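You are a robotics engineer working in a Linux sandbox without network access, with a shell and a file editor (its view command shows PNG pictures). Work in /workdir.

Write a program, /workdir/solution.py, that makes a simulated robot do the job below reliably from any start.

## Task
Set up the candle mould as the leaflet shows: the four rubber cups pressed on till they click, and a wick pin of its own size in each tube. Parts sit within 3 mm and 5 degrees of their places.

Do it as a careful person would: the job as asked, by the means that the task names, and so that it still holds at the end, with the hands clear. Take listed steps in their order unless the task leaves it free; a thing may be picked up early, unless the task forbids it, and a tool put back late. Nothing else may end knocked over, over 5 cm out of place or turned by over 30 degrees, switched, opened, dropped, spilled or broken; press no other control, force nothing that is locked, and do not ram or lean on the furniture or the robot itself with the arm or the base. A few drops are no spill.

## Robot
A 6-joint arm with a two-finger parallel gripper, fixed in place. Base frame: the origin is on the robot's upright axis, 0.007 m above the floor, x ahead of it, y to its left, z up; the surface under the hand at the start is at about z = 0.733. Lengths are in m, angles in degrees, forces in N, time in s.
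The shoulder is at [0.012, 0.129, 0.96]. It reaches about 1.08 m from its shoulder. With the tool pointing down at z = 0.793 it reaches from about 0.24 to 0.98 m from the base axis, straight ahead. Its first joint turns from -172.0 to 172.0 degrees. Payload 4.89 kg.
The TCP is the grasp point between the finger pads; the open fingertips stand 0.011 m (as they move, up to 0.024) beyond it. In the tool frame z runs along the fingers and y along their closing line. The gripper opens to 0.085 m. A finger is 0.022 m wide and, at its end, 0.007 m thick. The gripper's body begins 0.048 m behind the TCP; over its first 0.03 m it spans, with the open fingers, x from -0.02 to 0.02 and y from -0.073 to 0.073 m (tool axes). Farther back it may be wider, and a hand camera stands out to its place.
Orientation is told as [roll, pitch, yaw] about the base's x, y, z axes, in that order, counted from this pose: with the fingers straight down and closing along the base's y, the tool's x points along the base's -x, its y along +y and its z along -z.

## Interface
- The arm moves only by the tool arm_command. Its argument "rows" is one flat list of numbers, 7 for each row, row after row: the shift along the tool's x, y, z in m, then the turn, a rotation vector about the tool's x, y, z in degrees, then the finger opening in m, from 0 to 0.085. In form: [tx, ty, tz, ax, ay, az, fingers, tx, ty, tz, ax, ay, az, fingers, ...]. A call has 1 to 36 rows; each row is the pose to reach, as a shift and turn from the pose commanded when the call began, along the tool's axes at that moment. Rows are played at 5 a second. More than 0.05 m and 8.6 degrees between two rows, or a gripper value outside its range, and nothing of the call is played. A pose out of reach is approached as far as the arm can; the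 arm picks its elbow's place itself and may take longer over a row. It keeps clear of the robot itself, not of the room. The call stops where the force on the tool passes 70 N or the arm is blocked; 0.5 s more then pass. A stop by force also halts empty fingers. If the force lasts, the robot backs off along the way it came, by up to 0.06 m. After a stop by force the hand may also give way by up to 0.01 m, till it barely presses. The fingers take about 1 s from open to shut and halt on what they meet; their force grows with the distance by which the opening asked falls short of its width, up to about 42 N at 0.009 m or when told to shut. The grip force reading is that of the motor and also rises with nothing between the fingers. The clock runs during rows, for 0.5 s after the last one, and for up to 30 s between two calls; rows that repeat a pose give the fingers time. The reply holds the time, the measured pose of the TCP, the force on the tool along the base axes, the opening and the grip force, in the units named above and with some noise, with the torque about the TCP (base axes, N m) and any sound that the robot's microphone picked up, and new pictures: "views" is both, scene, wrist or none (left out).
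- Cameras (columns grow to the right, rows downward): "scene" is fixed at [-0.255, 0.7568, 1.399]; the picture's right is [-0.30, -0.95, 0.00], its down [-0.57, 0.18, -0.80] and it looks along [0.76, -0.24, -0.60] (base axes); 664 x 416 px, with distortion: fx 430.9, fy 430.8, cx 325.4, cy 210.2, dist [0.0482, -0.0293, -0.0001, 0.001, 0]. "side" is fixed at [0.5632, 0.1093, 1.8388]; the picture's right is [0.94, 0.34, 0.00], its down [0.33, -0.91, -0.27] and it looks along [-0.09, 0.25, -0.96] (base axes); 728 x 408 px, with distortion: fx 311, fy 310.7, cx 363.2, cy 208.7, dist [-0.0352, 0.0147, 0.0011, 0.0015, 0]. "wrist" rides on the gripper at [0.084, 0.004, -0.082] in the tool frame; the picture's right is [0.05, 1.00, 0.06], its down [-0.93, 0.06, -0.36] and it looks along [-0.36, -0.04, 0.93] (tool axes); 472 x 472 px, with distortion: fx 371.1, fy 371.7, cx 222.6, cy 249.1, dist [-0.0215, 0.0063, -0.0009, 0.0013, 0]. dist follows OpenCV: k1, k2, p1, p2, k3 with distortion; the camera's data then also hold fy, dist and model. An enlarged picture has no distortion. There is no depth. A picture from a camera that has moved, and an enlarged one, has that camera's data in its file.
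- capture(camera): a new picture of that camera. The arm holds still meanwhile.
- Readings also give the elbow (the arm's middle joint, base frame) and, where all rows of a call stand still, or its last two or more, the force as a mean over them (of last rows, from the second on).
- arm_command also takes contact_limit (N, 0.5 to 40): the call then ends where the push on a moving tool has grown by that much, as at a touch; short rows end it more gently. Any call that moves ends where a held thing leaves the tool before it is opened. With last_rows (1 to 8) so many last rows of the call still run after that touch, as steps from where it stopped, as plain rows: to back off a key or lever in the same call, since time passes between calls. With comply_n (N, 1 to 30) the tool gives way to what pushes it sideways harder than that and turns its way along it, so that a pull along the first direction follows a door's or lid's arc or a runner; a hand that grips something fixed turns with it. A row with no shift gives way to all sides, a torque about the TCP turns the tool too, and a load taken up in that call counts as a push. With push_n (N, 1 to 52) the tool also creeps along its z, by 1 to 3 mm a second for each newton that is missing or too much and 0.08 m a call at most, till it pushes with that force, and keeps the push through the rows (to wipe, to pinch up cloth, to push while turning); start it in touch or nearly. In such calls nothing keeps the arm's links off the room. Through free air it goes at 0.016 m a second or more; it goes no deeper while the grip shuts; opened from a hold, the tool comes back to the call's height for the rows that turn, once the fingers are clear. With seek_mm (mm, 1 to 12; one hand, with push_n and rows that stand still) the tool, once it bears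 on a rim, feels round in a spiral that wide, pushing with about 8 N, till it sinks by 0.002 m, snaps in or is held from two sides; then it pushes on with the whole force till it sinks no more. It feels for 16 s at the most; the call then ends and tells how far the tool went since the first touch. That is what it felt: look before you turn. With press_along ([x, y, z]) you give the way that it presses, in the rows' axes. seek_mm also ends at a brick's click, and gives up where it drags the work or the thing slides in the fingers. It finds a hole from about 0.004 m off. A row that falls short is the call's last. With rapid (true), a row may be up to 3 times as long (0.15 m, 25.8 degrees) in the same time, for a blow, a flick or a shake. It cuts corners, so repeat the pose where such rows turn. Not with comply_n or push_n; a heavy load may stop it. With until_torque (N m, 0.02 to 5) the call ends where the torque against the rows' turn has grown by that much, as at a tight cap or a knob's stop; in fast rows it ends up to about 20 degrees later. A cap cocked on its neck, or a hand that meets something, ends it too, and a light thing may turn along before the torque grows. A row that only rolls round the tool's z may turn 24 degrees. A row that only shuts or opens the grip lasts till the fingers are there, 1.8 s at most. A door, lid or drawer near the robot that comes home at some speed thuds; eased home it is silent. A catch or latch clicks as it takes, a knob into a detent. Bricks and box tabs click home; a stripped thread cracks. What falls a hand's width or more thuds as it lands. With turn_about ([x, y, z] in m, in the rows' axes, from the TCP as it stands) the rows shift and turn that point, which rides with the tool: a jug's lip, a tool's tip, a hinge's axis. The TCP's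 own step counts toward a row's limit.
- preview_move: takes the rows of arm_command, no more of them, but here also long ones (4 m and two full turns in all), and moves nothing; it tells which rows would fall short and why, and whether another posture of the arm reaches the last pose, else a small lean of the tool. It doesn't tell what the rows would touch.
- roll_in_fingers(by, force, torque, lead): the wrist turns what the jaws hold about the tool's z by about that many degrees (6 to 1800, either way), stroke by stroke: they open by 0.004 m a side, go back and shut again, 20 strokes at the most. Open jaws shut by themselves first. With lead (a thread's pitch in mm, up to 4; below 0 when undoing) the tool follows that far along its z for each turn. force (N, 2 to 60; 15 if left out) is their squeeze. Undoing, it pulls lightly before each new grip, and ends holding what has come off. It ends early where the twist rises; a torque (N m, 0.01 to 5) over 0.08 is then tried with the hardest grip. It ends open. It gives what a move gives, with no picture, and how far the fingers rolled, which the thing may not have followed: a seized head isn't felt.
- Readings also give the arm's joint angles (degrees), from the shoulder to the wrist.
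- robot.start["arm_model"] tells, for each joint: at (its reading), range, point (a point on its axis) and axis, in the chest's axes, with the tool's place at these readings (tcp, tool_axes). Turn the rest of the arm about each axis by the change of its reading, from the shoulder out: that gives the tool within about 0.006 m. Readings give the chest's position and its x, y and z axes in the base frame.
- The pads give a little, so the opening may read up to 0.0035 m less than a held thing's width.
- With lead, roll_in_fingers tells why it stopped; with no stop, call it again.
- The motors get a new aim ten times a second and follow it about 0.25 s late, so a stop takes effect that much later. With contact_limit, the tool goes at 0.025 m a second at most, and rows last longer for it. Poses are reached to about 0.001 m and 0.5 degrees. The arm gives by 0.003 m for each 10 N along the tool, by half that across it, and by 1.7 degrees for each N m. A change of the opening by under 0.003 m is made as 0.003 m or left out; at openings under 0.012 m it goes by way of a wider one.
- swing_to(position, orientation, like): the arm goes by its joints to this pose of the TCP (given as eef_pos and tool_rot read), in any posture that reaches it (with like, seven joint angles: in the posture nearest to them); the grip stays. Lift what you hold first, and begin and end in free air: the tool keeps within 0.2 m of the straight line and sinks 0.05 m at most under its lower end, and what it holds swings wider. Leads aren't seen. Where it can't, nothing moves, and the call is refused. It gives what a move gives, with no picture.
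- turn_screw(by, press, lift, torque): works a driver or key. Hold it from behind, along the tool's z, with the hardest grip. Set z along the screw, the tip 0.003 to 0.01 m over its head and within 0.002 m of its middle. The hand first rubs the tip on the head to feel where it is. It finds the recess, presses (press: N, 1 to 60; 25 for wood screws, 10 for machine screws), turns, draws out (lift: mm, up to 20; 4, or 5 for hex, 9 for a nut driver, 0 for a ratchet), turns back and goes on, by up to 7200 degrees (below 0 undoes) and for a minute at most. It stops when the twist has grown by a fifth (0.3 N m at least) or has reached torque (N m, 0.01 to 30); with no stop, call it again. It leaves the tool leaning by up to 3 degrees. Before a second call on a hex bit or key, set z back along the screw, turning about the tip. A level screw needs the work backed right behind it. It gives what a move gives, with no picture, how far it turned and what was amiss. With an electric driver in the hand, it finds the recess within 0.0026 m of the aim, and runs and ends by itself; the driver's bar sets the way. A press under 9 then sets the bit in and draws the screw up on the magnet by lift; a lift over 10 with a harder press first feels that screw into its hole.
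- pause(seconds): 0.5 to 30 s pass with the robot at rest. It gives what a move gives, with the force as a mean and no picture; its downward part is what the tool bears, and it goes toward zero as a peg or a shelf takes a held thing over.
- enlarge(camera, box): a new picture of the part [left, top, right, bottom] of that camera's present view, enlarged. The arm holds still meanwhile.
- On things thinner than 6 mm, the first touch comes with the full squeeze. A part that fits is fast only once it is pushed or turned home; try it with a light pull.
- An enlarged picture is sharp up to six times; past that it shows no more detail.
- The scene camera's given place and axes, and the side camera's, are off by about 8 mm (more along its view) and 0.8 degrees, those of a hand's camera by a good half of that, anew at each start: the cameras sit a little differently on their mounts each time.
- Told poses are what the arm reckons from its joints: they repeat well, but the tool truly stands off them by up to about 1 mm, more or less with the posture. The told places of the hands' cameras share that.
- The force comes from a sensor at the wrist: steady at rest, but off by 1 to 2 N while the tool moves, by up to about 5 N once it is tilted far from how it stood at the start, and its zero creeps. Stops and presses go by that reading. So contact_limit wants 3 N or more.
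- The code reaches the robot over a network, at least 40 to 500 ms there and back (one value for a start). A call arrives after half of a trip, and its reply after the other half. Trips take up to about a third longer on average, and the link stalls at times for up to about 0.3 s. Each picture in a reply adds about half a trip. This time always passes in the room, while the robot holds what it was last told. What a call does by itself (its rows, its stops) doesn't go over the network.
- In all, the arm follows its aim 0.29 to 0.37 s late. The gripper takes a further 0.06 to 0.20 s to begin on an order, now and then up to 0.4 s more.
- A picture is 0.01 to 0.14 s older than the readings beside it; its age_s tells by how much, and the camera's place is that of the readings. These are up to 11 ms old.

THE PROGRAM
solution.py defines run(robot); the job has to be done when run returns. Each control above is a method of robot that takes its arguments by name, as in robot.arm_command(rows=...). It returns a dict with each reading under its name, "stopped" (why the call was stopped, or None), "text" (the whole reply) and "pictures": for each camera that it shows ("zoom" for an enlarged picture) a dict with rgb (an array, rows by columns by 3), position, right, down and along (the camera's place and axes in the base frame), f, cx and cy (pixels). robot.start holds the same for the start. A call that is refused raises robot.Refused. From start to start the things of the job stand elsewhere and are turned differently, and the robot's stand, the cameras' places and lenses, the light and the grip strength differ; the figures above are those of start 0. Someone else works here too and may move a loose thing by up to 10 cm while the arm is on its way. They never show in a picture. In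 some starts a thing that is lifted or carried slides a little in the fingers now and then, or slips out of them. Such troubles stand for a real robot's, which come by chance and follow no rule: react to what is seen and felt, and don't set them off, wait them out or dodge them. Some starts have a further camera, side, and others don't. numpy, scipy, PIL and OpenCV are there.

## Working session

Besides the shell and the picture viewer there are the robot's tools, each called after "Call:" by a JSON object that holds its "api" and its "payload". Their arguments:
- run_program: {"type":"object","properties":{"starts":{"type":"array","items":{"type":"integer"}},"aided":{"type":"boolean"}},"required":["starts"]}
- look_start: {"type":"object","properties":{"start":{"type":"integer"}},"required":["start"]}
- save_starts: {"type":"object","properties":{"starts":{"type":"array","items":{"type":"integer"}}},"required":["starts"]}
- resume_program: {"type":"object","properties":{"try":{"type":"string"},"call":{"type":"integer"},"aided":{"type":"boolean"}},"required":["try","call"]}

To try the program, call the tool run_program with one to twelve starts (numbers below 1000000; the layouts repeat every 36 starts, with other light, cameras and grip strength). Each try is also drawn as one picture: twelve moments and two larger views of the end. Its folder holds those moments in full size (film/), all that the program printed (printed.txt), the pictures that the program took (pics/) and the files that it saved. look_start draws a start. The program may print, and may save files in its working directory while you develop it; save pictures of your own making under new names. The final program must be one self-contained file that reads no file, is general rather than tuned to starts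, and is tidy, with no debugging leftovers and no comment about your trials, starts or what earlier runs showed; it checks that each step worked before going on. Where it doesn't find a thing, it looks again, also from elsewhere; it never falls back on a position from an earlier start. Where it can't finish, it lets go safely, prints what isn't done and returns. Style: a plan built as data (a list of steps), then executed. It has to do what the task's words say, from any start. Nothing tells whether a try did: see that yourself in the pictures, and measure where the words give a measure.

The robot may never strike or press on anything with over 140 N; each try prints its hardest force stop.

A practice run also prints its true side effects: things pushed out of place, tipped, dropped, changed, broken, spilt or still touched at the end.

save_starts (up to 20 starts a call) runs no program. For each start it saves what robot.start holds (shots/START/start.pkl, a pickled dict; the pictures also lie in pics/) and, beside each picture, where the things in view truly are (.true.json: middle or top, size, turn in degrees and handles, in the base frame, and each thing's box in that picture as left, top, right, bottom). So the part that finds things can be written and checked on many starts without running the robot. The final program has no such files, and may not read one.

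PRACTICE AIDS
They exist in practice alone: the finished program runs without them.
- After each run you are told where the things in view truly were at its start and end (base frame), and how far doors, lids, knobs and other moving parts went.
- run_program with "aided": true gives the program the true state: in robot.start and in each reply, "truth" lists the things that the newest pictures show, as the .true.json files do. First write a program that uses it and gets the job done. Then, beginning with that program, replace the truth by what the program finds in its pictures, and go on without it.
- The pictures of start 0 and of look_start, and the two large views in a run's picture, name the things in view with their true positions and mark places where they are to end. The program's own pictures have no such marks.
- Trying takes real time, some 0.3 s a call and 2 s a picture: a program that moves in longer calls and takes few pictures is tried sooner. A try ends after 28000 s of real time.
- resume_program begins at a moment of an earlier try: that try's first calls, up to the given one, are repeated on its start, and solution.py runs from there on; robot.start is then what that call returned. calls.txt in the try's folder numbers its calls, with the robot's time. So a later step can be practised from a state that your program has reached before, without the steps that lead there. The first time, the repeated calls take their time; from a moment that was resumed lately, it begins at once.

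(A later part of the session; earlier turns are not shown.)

```bash
cd /workdir && cat parts/70_bench.py
```

```text
# ---------------------------------------------------------------- keeping track of the table

class Setback(Exception):
    """Something did not go as it should."""


class DeadEnd(Exception):
    """A step has failed too often to go on."""


TABLE_LEVEL = 0.733
PARTS = ["cup"] * 4 + ["upright", "stout tube", "slim tube", "stout pin", "slim pin"] * 2


def sector(middle, half_angle, near, far):
    def inside(points):
        reach = np.linalg.norm(points[:, :2], axis=1)
        return (near < reach) & (reach < far) & (angle_between(points[:, :2], middle[:2]) < half_angle)
    return inside


def circle(middle, radius):
    return lambda points: np.linalg.norm((points - middle)[:, :2], axis=1) < radius


def rectangle_round(outline):
    middle, size, angle = cv2.minAreaRect(outline)
    return lambda points: np.all(np.abs((points[:, :2] - middle) @ turn(Z, angle)[:2, :2]) < np.divide(size, 2), axis=1)


def borne_out(thing, views, others):
    return agreement(thing, views, others)[0] > 0.45


def in_doubt(thing, views, others):
    """Whether the views show enough of a thing's place to tell, and don't bear the thing out."""
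    share, visible = agreement(thing, views, others)
    return share < 0.42 and visible > 40


def belied(thing, views, others):
    """Whether the views show a thing's place well, and not the thing."""
    share, visible = agreement(thing, views, others)
    return share < 0.22 and visible > (300 if thing.large else 120)


def settle(thing, views, others, reach):
    """Fits a thing that rests somewhere; one that is nearly upright is taken to be so."""
    if not thing.large or thing.kind == "rail":
        fit([thing], views, others, (reach, 3, 1.5, 1), (4, 4, 4, 6, 6, 6))
    if angle_between(thing.axis, Z) < (6 if thing.kind == "cup" else 1.5):
        thing.pose = turned(thing.pose, frame(Z, thing.pose[:3, 0]) @ thing.pose[:3, :3].T, thing.middle)
        rise = 0.1 if thing.large and thing.kind != "rail" else 2
        fit([thing], views, others, (reach if thing.large else 1.5, 1.5, 1), (3, 3, rise, 0.001, 0.001, 1))


class Bench:
    """What the robot knows of the things on the table. It looks for them and moves among them."""

    def __init__(self, arm):
        self.arm, self.things, self.mould, self.missing = arm, [], [], []
        self.kit = self.tabletop = self.held = self.in_hand = None

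    def others(self, *things):
        return [other for other in self.things if other not in things]

    def room(self):
        return Room(self.others(self.held), self.arm.kinematics)

    def travel(self, goal):
        """Crosses over to a tool pose. Tells whether it got there."""
        load = apply(self.in_hand, self.held.shape.skin) if self.held else np.zeros((0, 3))
        rows = self.room().route(self.arm.tool, goal, (self.arm.opening, self.arm.asked), load)
        return self.arm.play([*rows, goal])

    def go(self, goal, slack=0):
        """Goes to a tool pose, or to within some rows of it."""
        if not self.travel(goal) and row_count(self.arm.tool, goal) > slack:
            self.arm.rise(0.02, 0.01)
            raise Setback("the arm was stopped on its way")

    def look_round(self, points, count, distance, wide=False, ignore=None, best_side=Z):
        """Views of some points from several sides."""
        views = []
        for _ in range(count):
            vantage = self.room().vantage(self.arm, points, distance, views, ignore, best_side)
            if vantage is None:
                raise Setback("there is no place to look from")
            self.go(vantage, slack=1)
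            if self.held:
                self.held.pose = self.arm.tool @ self.in_hand
            if wide and not self.held and self.arm.asked < OPEN:
                self.arm.set_fingers(OPEN)
            views.append(self.arm.look_wide(sharp=True) if wide else self.arm.look_at(points, 0.04))
        return views

    def scan(self, middle, reach=0.73, half_angle=45):
        """Views from high above, along an arc round the robot."""
        arm, views = self.arm, []
        station = pose(turn(Y, -10) @ FINGERS_DOWN @ turn(Z, 90), (reach, 0, TABLE_LEVEL + 0.48))
        way = 1 if bearing(arm.tool[:3, 3]) < bearing(middle) else -1
        for angle in bearing(middle) + way * np.arange(-half_angle, half_angle + 1, 15):
            goal = pose(turn(Z, angle)) @ station
            raised = arm.kinematics.drawn_in(shifted(arm.tool, Z * (goal[2, 3] - arm.tool[2, 3])))
            if self.things:
                self.go(goal, slack=1)
            elif not arm.play([*straight(arm.tool, raised), *arm.kinematics.sweep(raised, goal), goal]):
                raise Setback("the arm was stopped while looking over the table")
            if arm.asked < OPEN:
                arm.set_fingers(OPEN)
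            views.append(arm.look_wide(sharp=True))
        return views

    def new(self, *kinds):
        return [Thing(kind, pose(), self.kit) for kind in kinds]

    def find_base(self):
        """Finds the base and the leaflet behind it, and gauges the kit and the camera. Gives the views."""
        overseer = camera_pose(self.arm.robot.start["pictures"]["scene"])
        middle = overseer[:3, 3] + overseer[:3, 2] * (TABLE_LEVEL - overseer[2, 3]) / overseer[2, 2]
        for reach, half_angle in ((0.73, 45), (0.7, 60), (0.6, 90)):
            views = self.scan(middle, reach, half_angle)
            base = gauge_base(views, TABLE_LEVEL)
            if base is None:
                continue
            self.kit, middle = base.kit, base.middle
            self.things = [base, *search(self.new("leaflet"), views, [base], sector(middle, 35, 0.95, 1.3))]
            close = self.look_round(base.skin, 3, 0.34, wide=True, ignore=base)
            base = gauge_base(views + close, TABLE_LEVEL)
            if all(borne_out(base, [view], ()) for view in close):
                self.kit, self.things[0], self.mould = base.kit, base, [base]
                return views + close
        raise Setback("the base wasn't found")

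    def survey(self):
        """Finds the base, the holders and the parts."""
        views = self.find_base()
        middle = self.mould[0].middle
        for kind in ("rail", "rack", "tray"):
            for reach in (None, 0.64):
                views += self.scan(middle, reach, 60) if reach else []
                found = search(self.new(kind), views, self.things, sector(middle, 60 if reach else 45, 0.55, 1.08))
                if found:
                    break
            else:
                raise Setback(f"the {kind} wasn't found")
            self.things += found
        for holder in self.things[-2:]:
            close = self.look_round(holder.skin, 2, 0.42, wide=True, ignore=holder)
            settle(holder, close, self.things, 5)
            views += close
        self.tabletop, self.missing = table_outline(views, self.things), self.new(*PARTS)
        self.look_for_missing(views)
        if self.missing:
            self.look_everywhere()
        return True

    def miss(self, thing):
        self.things.remove(thing)
        self.missing.append(thing)

    def look_for_missing(self, views, area=circle(np.zeros(3), 1.2)):
        """Takes in the missing things that the views show. A doubtful find is first looked at closely."""
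        ruled_out = []

        def worth_searching(points):
            return np.all([area(points), rectangle_round(self.tabletop)(points), *(~at(points) for at in ruled_out)], 0)

        for large in (True, False):
            for _ in range(3):
                wanted = [thing for thing in self.missing if thing.large == large]
                found = search(wanted, views, self.things, worth_searching, thorough=len(wanted) < 4) if wanted else {}
                self.things += found
                for thing in found:
                    self.missing.remove(next(other for other in self.missing if other.kind == thing.kind))
                false = [thing for thing, merit in found.items() if merit < SURE and not self.inspect(thing)]
                for thing in false:
                    self.miss(thing)
                    ruled_out.append(circle(thing.middle, 0.02))
                if not false:
                    break

    def lose(self, thing):
        """Looks round the last known place of a thing that isn't there, for it and for what else has gone."""
        self.miss(thing)
        place = np.r_[thing.middle[:2], self.kit.level + 0.02]
        views = self.look_round(place + 0.08 * turn(Z, np.arange(0, 360, 30)) @ X, 3, 0.42, wide=True)
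        gone = [other for other in self.things if belied(other, views, self.things)]
        for other in gone:
            if other not in self.mould and other.kind != "leaflet":
                self.miss(other)
        if self.mould[0] in gone:
            self.find_mould()
        self.look_for_missing(views, circle(place, 0.3 if gone else 0.22))

    def look_everywhere(self):
        """Looks over the whole table, then closely round each large thing, till nothing is missing."""
        middle = self.mould[0].middle
        self.look_for_missing(self.scan(middle, 0.78, 45) + self.scan(middle, 0.6, 53))
        for thing in [thing for thing in self.things if thing.kind in ("rack", "base", "tray")]:
            if self.missing:
                self.look_for_missing(self.look_round(thing.skin, 4, 0.36, wide=True, ignore=thing))

    def follow_mould(self, views, reach, about):
        """Fits the base with all that is on it. Tells whether the views bear it out."""
        before = [thing.pose for thing in self.mould]
        slack = (3, 3, 0.5 if len(views) > 1 else 0.001, 0.001, 0.001, 1)
        fit(self.mould, views, self.things, (reach, 2, 1), slack, pose(place=about))
        shares, weights = np.transpose([agreement(thing, views, self.things) for thing in self.mould])
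        if np.average(shares, weights=weights) > 0.4:
            return True
        for thing, T in zip(self.mould, before):
            thing.pose = T
        return False

    def find_mould(self):
        """Looks at the mould from two sides, and for it if it has been moved. Gives the views."""
        base = self.mould[0]
        for distance in (0.3, 0.45, 0.45):
            skin = np.vstack([thing.skin for thing in self.mould])
            views = self.look_round(skin, 2, distance, wide=True, ignore=base)
            if self.follow_mould(views, 5, base.middle):
                return views
            top = next(thing for thing in reversed(self.mould) if thing.large)
            above = top.pose[2, 3] - base.pose[2, 3]
            for found in search([top], views, self.others(*self.mould), circle(base.middle, 0.16), above):
                move = nearest_spin(top, found.pose) @ inverse(top.pose)
                for thing in self.mould:
                    thing.pose = move @ thing.pose
        raise Setback("the mould is no longer where it was")

    def inspect(self, thing):
        """Looks at a thing and its neighbours from two sides. Gives the views, or None if it isn't there."""
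        views = self.look_round(thing.skin, 2, 0.33 if thing.large else 0.24, wide=thing.large, ignore=thing)
        near = [other for other in self.others(thing) if other.shape.distance(apply(inverse(other.pose), [thing.middle])) < 0.05]
        if set(near) & set(self.mould):
            self.follow_mould(views, 3, thing.middle)
        for other in near:
            if other not in self.mould and other.kind != "leaflet":
                settle(other, views, self.things, 3)
        settle(thing, views, self.things, 6)
        if thing.family in ("upright", "tube"):
            along = shifted(thing.pose, np.outer([-7, 7, -14, 14, -21, 21], thing.axis) * MM)
            best_fit(thing, along, views, self.things, (5, 3, 1.5, 1), (3, 3, 3, 4, 4, 4))
        if thing.kind == "cup":
            self.find_mouth(thing, views)
        return views if all(borne_out(thing, [view], self.things) for view in views) else None

    def find_mouth(self, cup, views):
        """Settles which end of a cup is its mouth; at a cup that lies, it looks toward both ends."""
        if abs(cup.axis[2]) < 0.7 and borne_out(cup, views, self.things):
            views = [self.look_round(cup.skin, 1, 0.22, ignore=cup, best_side=Z + end * cup.axis)[0] for end in (-1, 1)]
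        flipped = cup.at(turned(cup.pose, turn(cup.pose[:3, 0], 180), cup.middle))
        cup.pose = max(cup, flipped, key=lambda guess: agreement(guess, views, self.others(cup))[0]).pose

    def free_spots(self, thing, count):
        """Clear places for a thing, within easy reach and well away from the table's edge, the best first."""
        spots = np.array(list(product(np.arange(-1, 1, 0.015), repeat=2)))
        inside = np.array([cv2.pointPolygonTest(self.tabletop, spot, True) for spot in spots])
        spots, inside = spots[inside > 0.05], inside[inside > 0.05]
        room = cKDTree(np.vstack([other.skin[::4, :2] for other in self.others(thing)])).query(spots)[0]
        costs = (np.maximum(0.12 - room, 0) / 0.025) ** 2 + (np.maximum(0.14 - inside, 0) / 0.04) ** 2
        costs += ((np.linalg.norm(spots, axis=1) - 0.72) / 0.13) ** 2
        costs += np.linalg.norm(spots - thing.middle[:2], axis=1) / 0.4
        chosen = []
        for _ in range(count):
            chosen.append(np.r_[spots[costs.argmin()], self.kit.level])
            costs[np.linalg.norm(spots - chosen[-1][:2], axis=1) < 0.12] = np.inf
        return chosen
```

```bash
cd /workdir && cat parts/80_job.py; cat dev/debug.py
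```

```text
# ---------------------------------------------------------------- the job

class Seat(NamedTuple):
    """Where a part belongs: its kind and its place (mm) along the base."""
    kind: str
    x: float

    @property
    def family(self):
        return self.kind.split()[-1]


class Manner(NamedTuple):
    """How a family of parts is handled.

    height (mm) and yaw: its pose on the base. entry: from how far above it is fitted. squeeze: how much
    less than its width the fingers are asked for. rests: the tilts at which it may be put down, best first.
    """
    height: float
    yaw: float
    entry: float
    squeeze: float
    rests: tuple


MANNERS = {
    "cup": Manner(12, 0, 0.026, 0.008, (0, 90, 180)),
    "upright": Manner(11.7, 90, 0.034, 0.009, (0, 90)),
    "rail": Manner(101.7, 0, 0.032, 0.009, (0,)),
    "stout tube": Manner(21.7, 0, 0.102, 0.005, (86.4,)),
    "slim tube": Manner(21.7, 0, 0.102, 0.005, (86.4,)),
    "stout pin": Manner(93.7, 0, 0.05, 0.005, (68.8, 124)),
    "slim pin": Manner(93.7, 0, 0.05, 0.005, (75.3, 110)),
}
ATTEMPTS, LIKE_SETBACKS = 24, 4
REGRASP_COST = 4
# How a part may have slid and turned between the pads, the least first.
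SLIDES = np.array([pose(turn(Y, angle), np.multiply((x, 0, z), MM)) for angle in (0, -7, 7, -14, 14, -22, 22)
                   for x, z in ((0, 0), (0, 6), (-6, 0), (6, 0), (0, -6))])


class Job:
    """The steps that the plan is made of."""

    def __init__(self, robot):
        self.arm = Arm(robot)
        self.bench = Bench(self.arm)
        self.troubles = Setback, robot.Refused
        self.fitted, self.pressed, self.failed_picks = {}, None, []
        self.move = self.taken_from = None

    # Planning

    def seat_pose(self, seat):
        base, manner = self.bench.mould[0], MANNERS[seat.kind]
        return pose(base.pose[:3, :3] @ turn(Z, manner.yaw), base.point(seat.x, 0, manner.height))

    def guides(self, seat):
        """The fitted parts that a part goes onto or into."""
        family = {"rail": "upright", "tube": "rail", "pin": "tube"}.get(seat.family)
        return [part for other, part in self.fitted.items()
                if other.family == family and (family != "tube" or other.x == seat.x)]

    def aim(self, seat):
        """The pose that a part is to get, by the parts that guide it."""
        T, guides = self.seat_pose(seat), self.guides(seat)
        if seat.family == "rail":
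            a, b = (upright.point(0, 0, 105) for upright in guides)
            T[:3, :3], T[:2, 3] = frame(Z, b - a), (a + b)[:2] / 2
        elif guides:
            T[:2, 3] = guides[0].point(*((seat.x, 0, 12) if seat.family == "tube" else (0, 0, 112)))[:2]
        return T

    def off_seat(self, part, seat):
        return np.linalg.norm(part.middle[:2] - self.aim(seat)[:2, 3])

    def loose(self, kind):
        return [thing for thing in self.bench.others(*self.bench.mould) if thing.kind == kind]

    def plan_fitting(self, part, seat, others):
        return plan_move(part, [self.aim(seat)], MANNERS[part.kind].entry, others, self.arm.kinematics,
                         self.failed_picks, fitting=True)

    def plan_aside(self, part, seat, others, spots, rests):
        """A way to put a part down on one of the spots, with the cost of getting it from there to its seat."""
        best, good_enough = Move(np.inf), 2 * REGRASP_COST
        for (rank, tilt), spot in product(enumerate(rests), spots):
            goals = resting_poses(part, spot, tilt)
            while goals and best.cost > good_enough + 1.5 * rank * REGRASP_COST:
                move = plan_move(part, goals, APPROACH, others, self.arm.kinematics, self.failed_picks, fitting=False)
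                if move.cost + (rank + 1) * REGRASP_COST + 2 >= best.cost:
                    break
                laid = part.at(move.goal)
                onward = self.plan_fitting(laid, seat, others).cost
                if onward == np.inf:
                    onward = self.plan_aside(laid, seat, others, [spot], rests[:rank]).cost
                best = min(best, move._replace(cost=move.cost + REGRASP_COST + onward), key=lambda move: move.cost)
                good_enough += best.cost < np.inf
                goals.pop(np.argmin([np.linalg.norm(nearest_spin(laid, goal) - laid.pose) for goal in goals]))
        return best

    def plan_detour(self, part, seat, obstacles=()):
        return self.plan_aside(part, seat, [*self.bench.others(part), *obstacles], self.bench.free_spots(part, 4),
                               MANNERS[part.kind].rests)

    # Handling

    def take(self, move, views):
        arm, bench, part = self.arm, self.bench, move.thing
        arm.asked = move.opening
        self.failed_picks.append(part.pose @ move.grip)
        bench.go(shifted(part.pose @ move.grip, Z * APPROACH))
        close = arm.look_at(part.skin)
        settle(part, [*views, close], bench.things, 2)
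        pick = part.pose @ move.grip
        if in_doubt(part, [close], bench.things):
            raise Setback(f"the {part.kind} is no longer where it was")
        arm.lower(pick, APPROACH)
        if arm.tool[2, 3] > pick[2, 3] + 1.5 * MM:
            raise Setback(f"the fingers met something beside the {part.kind}")
        arm.set_fingers(move.width - MANNERS[part.kind].squeeze, wait=1)
        bench.held, bench.in_hand, self.move, self.taken_from = part, inverse(move.grip), move, part.pose
        bench.in_hand[:3, 3] += apply(inverse(arm.tool), pick[:3, 3]) * (1, 0, 1)
        arm.rise(APPROACH, 0.01)
        if not self.see_held(arm.look_at(self.held_part().skin)):
            arm.lower(pick, arm.tool[2, 3] - pick[2, 3])
            self.release()
            part.pose = pick @ inverse(move.grip)
            raise Setback(f"the {part.kind} didn't come with the hand")
        self.failed_picks = []

    def held_part(self):
        self.bench.held.pose = self.arm.tool @ self.bench.in_hand
        return self.bench.held

    def see_held(self, view):
        """Finds how the held part sits between the pads. Tells whether it is there."""
        part, tool = self.held_part(), self.arm.tool
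        if not self.arm.gripping:
            return False
        others, pads = self.bench.others(part), shifted(tool, tool[:3, 2] * 0.016)
        guess, along_pads = part.at(part.pose), np.cross(tool[:3, 1], part.axis)
        if part.kind == "cup" and np.linalg.norm(along_pads) > 0.5:
            guess = Thing("squeezed cup", pose(frame(part.axis, along_pads), part.pose[:3, 3]), part.kit)
        slid, slack = pads @ SLIDES @ inverse(pads) @ guess.pose, np.array([0.2, 0.1, 0.2, 0.06, 0.6, 0.06])
        fit([guess], [view], others, (2, 1.5, 1), slack, pads)
        best_fit(guess, slid, [view], others, (5, 2.5, 1.5, 1), 3 * slack, pads)
        if not borne_out(guess, [view], others):
            return False
        part.pose = nearest_spin(part, guess.pose)
        self.bench.in_hand = inverse(tool) @ part.pose
        return True

    def carry(self, goal):
        """Brings the held part to a pose in free air."""
        for _ in range(3):
            if self.bench.travel(goal @ inverse(self.bench.in_hand)):
                return
            if not self.see_held(self.arm.look_at(self.held_part().skin)):
                break
        raise Setback(f"the {self.bench.held.kind} didn't get to its place")

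    def release(self):
        self.held_part()
        self.arm.set_fingers(self.move.width + RELEASE_GAP)
        self.bench.held = None
        self.arm.rise(APPROACH, 0.015)

    def lay_down(self, goal):
        self.carry(shifted(goal, Z * APPROACH))
        if not self.see_held(self.arm.look_at(self.held_part().skin)):
            raise Setback(f"the {self.bench.held.kind} has slipped")
        self.arm.lower(shifted(goal, -Z * MM) @ inverse(self.bench.in_hand), APPROACH)
        self.release()

    def nudge(self, part):
        """Pushes a part a little way with the fingertips, so that it can be taken."""
        arm, stroke = self.arm, plan_nudge(part, self.bench.others(part), self.arm.kinematics)
        self.failed_picks = []
        if not stroke:
            raise Setback(f"the {part.kind} can't be taken where it lies")
        start, end = stroke
        arm.asked = SHUT
        self.bench.go(shifted(start, Z * APPROACH))
        if arm.lower(start, APPROACH):
            arm.play([*straight(start, end, 0.005), end], contact_limit=3)
            arm.play([*straight(arm.tool, start, 0.015), start])
        arm.rise(APPROACH, 0.015)

    def insert(self, seat, goal):
        """Brings the held part over its seat, lines it up by eye and lowers it by feel."""
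        arm, bench, entry = self.arm, self.bench, MANNERS[seat.kind].entry
        peek = -0.08 * goal[:3, 1] * np.sign(goal[:3, 1] @ goal[:3, 3]) * (seat.kind == "rail")
        for _ in range(3):
            self.carry(shifted(goal, Z * entry + peek))
            part, view = self.held_part(), arm.look_wide(sharp=True)
            if not self.see_held(view):
                raise Setback(f"the {part.kind} has slipped")
            if not bench.follow_mould([view], 5, goal[:3, 3]):
                self.let_go()
                bench.find_mould()
                raise Setback("the mould was moved")
            if seat.family == "pin" and in_doubt(self.guides(seat)[0], [view], bench.things):
                self.fit_anew(Seat(seat.kind.replace("pin", "tube"), seat.x))
                raise Setback("a tube was out of its seat")
            goal = nearest_spin(part, self.aim(seat))
            seated = goal @ inverse(bench.in_hand)
            if self.slide_home(seated, entry, 9 * MM if seat.kind == "cup" else 2.5 * MM):
                return
            arm.rise(seated[2, 3] + entry - arm.tool[2, 3], 0.01)
        raise Setback(f"the {seat.kind} didn't go in")

    def slide_home(self, seated, height, tolerance):
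        arm = self.arm
        for _ in range(3):
            arm.lower(shifted(seated, -Z * 2 * MM), height + 2 * MM)
            stuck = arm.tool[2, 3] - seated[2, 3]
            if stuck < tolerance:
                return True
            arm.press(8, seek_mm=3)
            seated[:2, 3], height = arm.tool[:2, 3], arm.tool[2, 3] - seated[2, 3]
            if height < tolerance or height > stuck - 3 * MM:
                return height < tolerance
        return False

    def press_home(self, cup):
        """Presses a cup that stands on its stud with the fingertips, harder and harder till it clicks."""
        arm, R = self.arm, (self.move.goal @ self.move.grip)[:3, :3]
        arm.asked = 0.012
        tips = R @ (-np.clip(R[2, 0] * 0.12, -0.01, 0.01), 0, tip_reach(arm.asked))
        touch = pose(R, cup.point(0, 0, 13) - tips)
        self.bench.go(shifted(touch, Z * 0.025))
        if arm.lower(touch, 0.025) and arm.force[2] < 2:
            raise Setback("the fingers missed the cup")
        for force in (14, 26, 38, 46, 52):
            arm.press(force, seconds=1.6)
            if arm.clicked:
                break
        self.pressed = cup
        arm.rise(APPROACH, 0.01)

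    def in_place(self, part, seat):
        """Whether a part, as last seen, is in its seat."""
        wanted = part.at(nearest_spin(part, self.seat_pose(seat)))
        shift = part.middle - wanted.middle
        if part.kind == "cup":
            return np.linalg.norm(shift) < 3 * MM and (self.arm.clicked or shift[2] < 0.8 * MM)
        angle = np.linalg.norm(rotation_vector(wanted.pose[:3, :3].T @ part.pose[:3, :3]))
        return np.linalg.norm(shift) < 2.7 * MM and angle < 4

    def let_go(self):
        """Frees the hand without dropping anything."""
        arm, bench = self.arm, self.bench
        if not bench.held:
            return
        part = self.held_part()
        arm.set_fingers(self.move.width - 0.009)
        if not arm.gripping:
            bench.held = None
            bench.lose(part)
            return
        spot = bench.free_spots(part, 1)[0]
        lying = part.at(pose(turn(Z, bearing(spot) - bearing(self.taken_from[:3, 3]))) @ self.taken_from)
        goal = shifted(lying.pose, spot - (*lying.middle[:2], lying.skin[:, 2].min()))
        goal = (self.taken_from if part.large else goal) @ inverse(bench.in_hand)
        bench.go(shifted(goal, Z * APPROACH))
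        arm.lower(goal, APPROACH)
        self.release()

    def persist(self, attempt, *arguments):
        """Repeats an attempt till it tells that the work is done."""
        setbacks = Counter()
        for _ in range(ATTEMPTS):
            try:
                self.let_go()
                if attempt(*arguments):
                    return
            except self.troubles as setback:
                setbacks[str(setback)] += 1
                if setbacks[str(setback)] > LIKE_SETBACKS:
                    raise DeadEnd(setback) from setback
        raise DeadEnd("it took too many attempts")

    def try_to_fit(self, seat):
        bench = self.bench
        if not self.loose(seat.kind):
            bench.look_everywhere()
            if not self.loose(seat.kind):
                raise Setback(f"no {seat.kind} was found")
        part = min(self.loose(seat.kind), key=lambda part: -1 if self.off_seat(part, seat) < 0.03
                   else self.plan_fitting(part, seat, bench.others(part)).cost)
        views = bench.inspect(part)
        if not views:
            bench.lose(part)
            return False
        if part.kind == "cup" and part is not self.pressed and self.off_seat(part, seat) < 2 * MM:
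            self.press_home(part)
            part.pose = self.aim(seat)
            return False
        if self.in_place(part, seat):
            part.pose = nearest_spin(part.at(self.seat_pose(seat)), part.pose)
            self.fitted[seat] = part
            bench.mould.append(part)
            return True
        self.pressed, self.arm.clicked = None, False
        direct = self.plan_fitting(part, seat, bench.others(part))
        aside = self.plan_detour(part, seat) if direct.cost > 1.5 * REGRASP_COST else direct
        if not (aside.thing or direct.thing) or len(self.failed_picks) > 2:
            self.nudge(part)
        elif aside.cost < direct.cost:
            self.take(aside, views)
            self.lay_down(aside.goal)
        else:
            self.take(direct, views)
            self.insert(seat, direct.goal)
            self.release()
            part.pose = nearest_spin(part, self.aim(seat))
        return False

    def hinders(self, part, seat):
        """Whether a part lies on or against the base, or so near that the frame would keep the hand from it."""
        base = self.bench.mould[0]
        gap = base.shape.distance(apply(inverse(base.pose), part.skin) * (1, 1, 0)).min()
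        if not 0.004 < gap < 0.08:
            return gap < 0.08
        ahead = [Thing(later.kind, self.seat_pose(later), part.kit) for later in FRAME]
        if self.plan_fitting(part, seat, self.bench.others(part) + ahead).cost < 1.5 * REGRASP_COST:
            return False
        return self.plan_detour(part, seat, ahead).cost > self.plan_detour(part, seat).cost + 3

    def try_to_clear(self):
        bench = self.bench
        seats = {seat.kind: seat for seat in FILLING}
        for part in [part for kind in seats for part in self.loose(kind)]:
            if self.hinders(part, seats[part.kind]):
                views = bench.inspect(part)
                if not views:
                    bench.lose(part)
                    return False
                move = self.plan_detour(part, seats[part.kind])
                if move.thing:
                    self.take(move, views)
                    self.lay_down(move.goal)
                    return False
        return True

    def fit_anew(self, seat):
        self.bench.mould.remove(self.fitted.pop(seat))
        self.fit_part(seat)

    def try_to_check(self):
        """Looks over the finished mould, and closely at what seems amiss. A pin that is amiss is fitted anew."""
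        bench, views = self.bench, self.bench.find_mould()
        for seat in FRAME + FILLING:
            part = self.fitted[seat]
            settle(part, views, bench.things, 2)
            if in_doubt(part, views, bench.things) or not self.in_place(part, seat):
                if seat.family == "pin":
                    self.fit_anew(seat)
                elif not (bench.inspect(part) and self.in_place(part, seat)):
                    raise Setback(f"a {seat.kind} doesn't show in its place")
        return True

    # The steps

    def survey(self):
        self.persist(self.bench.survey)

    def clear_base(self):
        self.persist(self.try_to_clear)

    def fit_part(self, seat):
        self.persist(self.try_to_fit, seat)

    def check_mould(self):
        self.persist(self.try_to_check)

    def give_up(self):
        """Puts down what the hand holds and draws it clear."""
        with suppress(DeadEnd):
            self.persist(lambda: True)
        with suppress(*self.troubles):
            self.arm.rise(0.08, 0.02)


class Step(NamedTuple):
    title: str
    action: object
    arguments: tuple = ()


SIZES = {-29: "stout", 29: "stout", -81: "slim", 81: "slim"}
FRAME = [*(Seat("upright", x) for x in SOCKETS), Seat("rail", 0)]
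FILLING = [Seat(f"{size} {family}", x) for family in ("tube", "pin") for x, size in SIZES.items()]
SEATS = [*(Seat("cup", x) for x in STUDS), *FRAME, *FILLING]
PLAN = [
    Step("find the base and the parts", Job.survey),
    Step("move parts away that lie on or against the base", Job.clear_base),
    *(Step(f"fit the {seat.kind} at {seat.x:+d} mm", Job.fit_part, (seat,)) for seat in SEATS),
    Step("check the finished mould", Job.check_mould),
]


def run(robot):
    job = Job(robot)
    for number, step in enumerate(PLAN):
        try:
            step.action(job, *step.arguments)
        except DeadEnd as trouble:
            job.give_up()
            print(f"Stopped, as {trouble}. Not done: {'; '.join(step.title for step in PLAN[number:])}.")
            return
    print("The candle mould is set up.")


# ---- dev logging
import sys,pickle,time,os,traceback
_LOG=open('out.txt','w',buffering=1); _S={}; _VIEWS=[]
np.set_printoptions(suppress=True,linewidth=200,legacy='1.25')
def say(*a): print('%4.0f'%_S['job'].arm.reading['time_s'] if 'job' in _S else '',*a,file=_LOG)
def _r(v,k=1000,n=1): return '['+' '.join('%g'%(x+0) for x in (np.asarray(v)*k).round(n))+']'
def _d(A,B,c,R=np.eye(3)): return '%s%s'%(_r((apply(B,c)-apply(A,c))@R),_r(rotation_vector(B[:3,:3]@A[:3,:3].T)@R,1))
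def _t(t): return '%s%s/%.0f'%(t.kind,_r(t.middle,1,3),angle_between(t.axis,Z))
def wrap(cls,name):
    def deco(f):
        old=getattr(cls,name) if cls else globals()[name]
        def new(*a,**k): return f(old,*a,**k)
        setattr(cls,name,new) if cls else globals().__setitem__(name,new)
    return deco
def _state():
    j=_S['job']; b=j.bench
    if not b.kit: return None
    ix=lambda t:b.things.index(t) if t in b.things else None
    return dict(fix=j.arm.mount.fix,told=j.arm.mount.told,kit=(b.kit.scale,b.kit.level,b.kit.grey),things=[(t.kind,t.pose.copy()) for t in b.things],mould=[ix(t) for t in b.mould],missing=[t.kind for t in b.missing],held=ix(b.held),in_hand=b.in_hand,
      fitted={tuple(s):ix(t) for s,t in j.fitted.items()},tabletop=b.tabletop,calls=_S['calls'],asked=j.arm.asked)
@wrap(Job,'__init__')
def _(old,self,robot): old(self,robot); _S['job']=self
@wrap(Arm,'_view')
def _(old,self,boxes):
    v=old(self,boxes); v.n=len(_VIEWS)
    _VIEWS.append(dict(jpg=cv2.imencode('.jpg',v.rgb,[1,95,cv2.IMWRITE_JPEG_SAMPLING_FACTOR,cv2.IMWRITE_JPEG_SAMPLING_FACTOR_444])[1],f=v.f,centre=v.centre,told=v.told,opening=v.opening,n=v.n,state=_state(),truth=_S.get('truth'),by=[f.name for f in traceback.extract_stack() if f.name not in('new','_')][-3:-1])); return v
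@wrap(None,'borne_out')
def _(old,thing,views,others):
    r=old(thing,views,others); s,n=agreement(thing,views,others); _S.setdefault('bo',[]).append('v%s:%.2f/%.0f%s'%(views[-1].n,s,n,'' if r else '!')); return r
@wrap(None,'in_doubt')
def _(old,thing,views,others):
    r=old(thing,views,others)
    if r: say('  DOUBT',_t(thing),'v%d:%.2f/%.0f'%(views[-1].n,*agreement(thing,views,others)))
    return r
@wrap(None,'belied')
def _(old,thing,views,others):
    r=old(thing,views,others)
    if r: say('  GONE',_t(thing),'%.2f/%.0f'%agreement(thing,views,others))
    return r
def _bo(): return ' '.join(_S.pop('bo',[]))
_N={'oak upright':'upright','holed rail':'rail','slim pewter tube':'slim tube','stout pewter tube':'stout tube','slim wick pin':'slim pin','stout wick pin':'stout pin','rubber cup':'cup','candle mould base':'base'}
def _tr(t):
    c=[o for o in _S.get('truth') or () if _N[o['name']]==t.kind]
    if not c: return ''
    o=min(c,key=lambda o:np.linalg.norm(t.middle-o['centre'])); return 'true%s/%.0f'%(_r(o['centre']-t.middle,n=0),o['tilt']-angle_between(t.axis,Z))
@wrap(None,'search')
def _(old,wanted,*a,**k):
    t0=time.process_time(); n=len(wanted); r=old(wanted,*a,**k); say('search %d/%d %.0fs v%d-%d'%(len(r),n,time.process_time()-t0,a[0][0].n,a[0][-1].n),*['%s:%.2f'%(_t(t),m) for t,m in r.items() if m<SURE or n<4]); return r
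@wrap(Bench,'inspect')
def _(old,self,t):
    P=t.pose.copy(); r=old(self,t); say('inspect',_t(t),_r(t.middle-apply(P,t.shape.middle)),' '.join(_bo().split()[-2:]),_tr(t)); return r
@wrap(Bench,'follow_mould')
def _(old,self,views,reach,about):
    b=self.mould[0]; P=b.pose.copy(); r=old(self,views,reach,about); sh,w=np.transpose([agreement(t,views,self.things) for t in self.mould])
    say('  mould',_d(P,b.pose,apply(inverse(P),about),P[:3,:3]).split('][')[0]+']','v%d:%.2f/%.0f'%(views[-1].n,np.average(sh,weights=w),w.sum()),'' if r else '!'); return r
@wrap(Job,'take')
def _(old,self,m,views):
    t=m.thing; say('take cost %.1f hold %d tilt %.0f>%.0f open +%.0f'%(m.cost,HOLDS[t.kind].index(m.hold),angle_between((t.pose@m.grip)[:3,2],-Z),angle_between((m.goal@m.grip)[:3,2],-Z),(m.opening-m.width)/MM),'call',_S['calls']); return old(self,m,views)
@wrap(Job,'nudge')
def _(old,self,t): say('NUDGE',_t(t),'call',_S['calls']); return old(self,t)
@wrap(Job,'see_held')
def _(old,self,view):
    b=self.bench; P=b.in_hand.copy(); r=old(self,view); say('  held',_r((apply(b.in_hand@inverse(P),Z*.016)-Z*.016)[::2]),'%.1f'%rotation_vector(b.in_hand[:3,:3]@P[:3,:3].T)[1],'w%.1f/%.0fN'%((self.arm.opening-self.move.width)/MM,self.arm.reading['gripper_force']),_bo(),_tr(b.held)); return r
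@wrap(Job,'in_place')
def _(old,self,part,seat):
    r=old(self,part,seat)
    if self.off_seat(part,seat)>.03: return r
    say('  in_place' if r else '  NOT in place',*seat,_d(nearest_spin(part,self.seat_pose(seat)),part.pose,part.shape.middle,self.bench.mould[0].pose[:3,:3]),_bo(),_tr(part)); return r
@wrap(Arm,'lower')
def _(old,self,goal,*a,**k):
    r=old(self,goal,*a,**k); say('  lower short %.1f'%((self.tool[2,3]-goal[2,3])/MM),'' if r else 'touch'); return r
@wrap(Arm,'press')
def _(old,self,*a,**k):
    p=self.tool[:3,3]; old(self,*a,**k); say('  press',a,_r(self.tool[:3,3]-p),self.reading['force'],str(self.reading['stopped']).split(': ')[-1].split(';')[0][:70])
@wrap(Bench,'travel')
def _(old,self,goal):
    r=old(self,goal)
    if not r and not self.arm.reading['stopped']: say('  STOP short',_d(goal,self.arm.tool,0*Z),self.arm.reading['joint angles'],self.arm.reading['text'][:200].split('time_s')[0])
    return r
@wrap(Setback,'__init__')
def _(old,self,*a): old(self,*a); say('SETBACK',*a,_bo(),'call',_S['calls'])
class _Robot:
    def __init__(self,robot): self._r=robot; self.start=robot.start; self.Refused=robot.Refused; _S['calls']=0
    def __getattr__(self,name):
        def call(**k):
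            _S['calls']+=1; r=getattr(self._r,name)(**k)
            if r.get('pictures'): _S['truth']=r.get('truth')
            if r.get('heard'): say('  heard',r['heard'])
            if r.get('stopped') and 'push_n' not in k and not('contact_limit' in k and 'left' not in r['stopped']): say('  STOP',r['stopped'].split(';')[0][11:90])
            return r
        return call
_run=run; _STATES=[]
def _step(step):
    def action(job,*a):
        say('==',step.title,'call',_S['calls']); _STATES.append((step.title,_state())); step.action(job,*a)
    return step._replace(action=action)
def restore(job,st):
    b=job.bench; job.arm.mount.fix=st['fix']; job.arm.mount.told=st['told']; job.arm.asked=st['asked']; b.kit=Kit(*st['kit']); b.things=[Thing(k,P,b.kit) for k,P in st['things']]
    b.mould=[b.things[i] for i in st['mould']]; b.missing=b.new(*st['missing']); b.tabletop=st['tabletop']; job.fitted={Seat(*s):b.things[i] for s,i in st['fitted'].items()}
def run(robot):
    global PLAN
    R=_Robot(robot)
    if 'RESUME' in globals():
        start,st=RESUME; now=robot.start; R.start=start
        def again(job): job.arm.reading=now if 'eef_pos' in now else R.pause(seconds=.5); restore(job,st)
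        PLAN=[Step('restore',again)]+PLAN
    PLAN=[_step(s) for s in PLAN]
    try: _run(R)
    except BaseException: say(traceback.format_exc()); raise
    finally:
        import resource; say('END cpu %.0f mem %.0f'%(time.process_time(),resource.getrusage(0).ru_maxrss/1e3)); _STATES.append(('end',_state()))
        pickle.dump(dict(shots=_VIEWS,states=_STATES,start=R.start),open('job.pkl','wb'))
```

```bash
cd /workdir && cat dev/ed.py; awk 'length>120 {print FILENAME": "FNR": "length}' parts/*.py; python -m pyflakes --version 2>&1; python -m pycodestyle --version 2>&1; cat dev/dg.sh; df -h /workdir | tail -1; free -g | head -2; nproc
```

```text
import glob
def _f(k): return glob.glob('/workdir/parts/%s*.py'%k)[0] if isinstance(k,int) else k
def sub(f,a,b):
    f=_f(f); s=open(f).read(); assert s.count(a)>=1,(f,a); open(f,'w').write(s.replace(a,b))
def span(f,a,b,new):
    f=_f(f); s=open(f).read(); i=s.index(a); j=s.index(b,i+1) if b else len(s); open(f,'w').write(s[:i]+new+s[j:])
parts/35_search.py: 108: 122
parts/40_arm.py: 36: 124
parts/50_room.py: 30: 122
parts/50_room.py: 31: 125
parts/60_grasps.py: 204: 122
parts/70_bench.py: 235: 129
python3.13: No module named pyflakes
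python3.13: No module named pycodestyle
# digest of a run
for d in /workdir/runs/$1*; do echo "## $(basename $d) $(tail -1 $d/printed.txt | cut -c1-150) takes $(grep -c ' take ' $d/out.txt) snaps $(grep -c 'heard snap' $d/out.txt) seeks $(grep -c 'press (8' $d/out.txt) $(tail -1 $d/out.txt)"
awk '/==/{s=$0; sub(/.*== /,"",s); sub(/fit the /,"",s); sub(/ mm call.*/,"",s)} /TESTDROP|SETBACK|STOP|GONE|NUDGE|DOUBT|NOT in|thud|Error|^ *[0-9]+ search.*(cup|pin|tube|upright)|search 0|inspect.*!|mould.*!/{ if(s!=p) print "  -- " s; p=s; print substr($0,1,130)}' $d/out.txt | head -${2:-25}; done
/dev/vda        252G  3.4G   78G   5% /
               total        used        free      shared  buff/cache   available
Mem:               3           0           2           0           0           3
2
```

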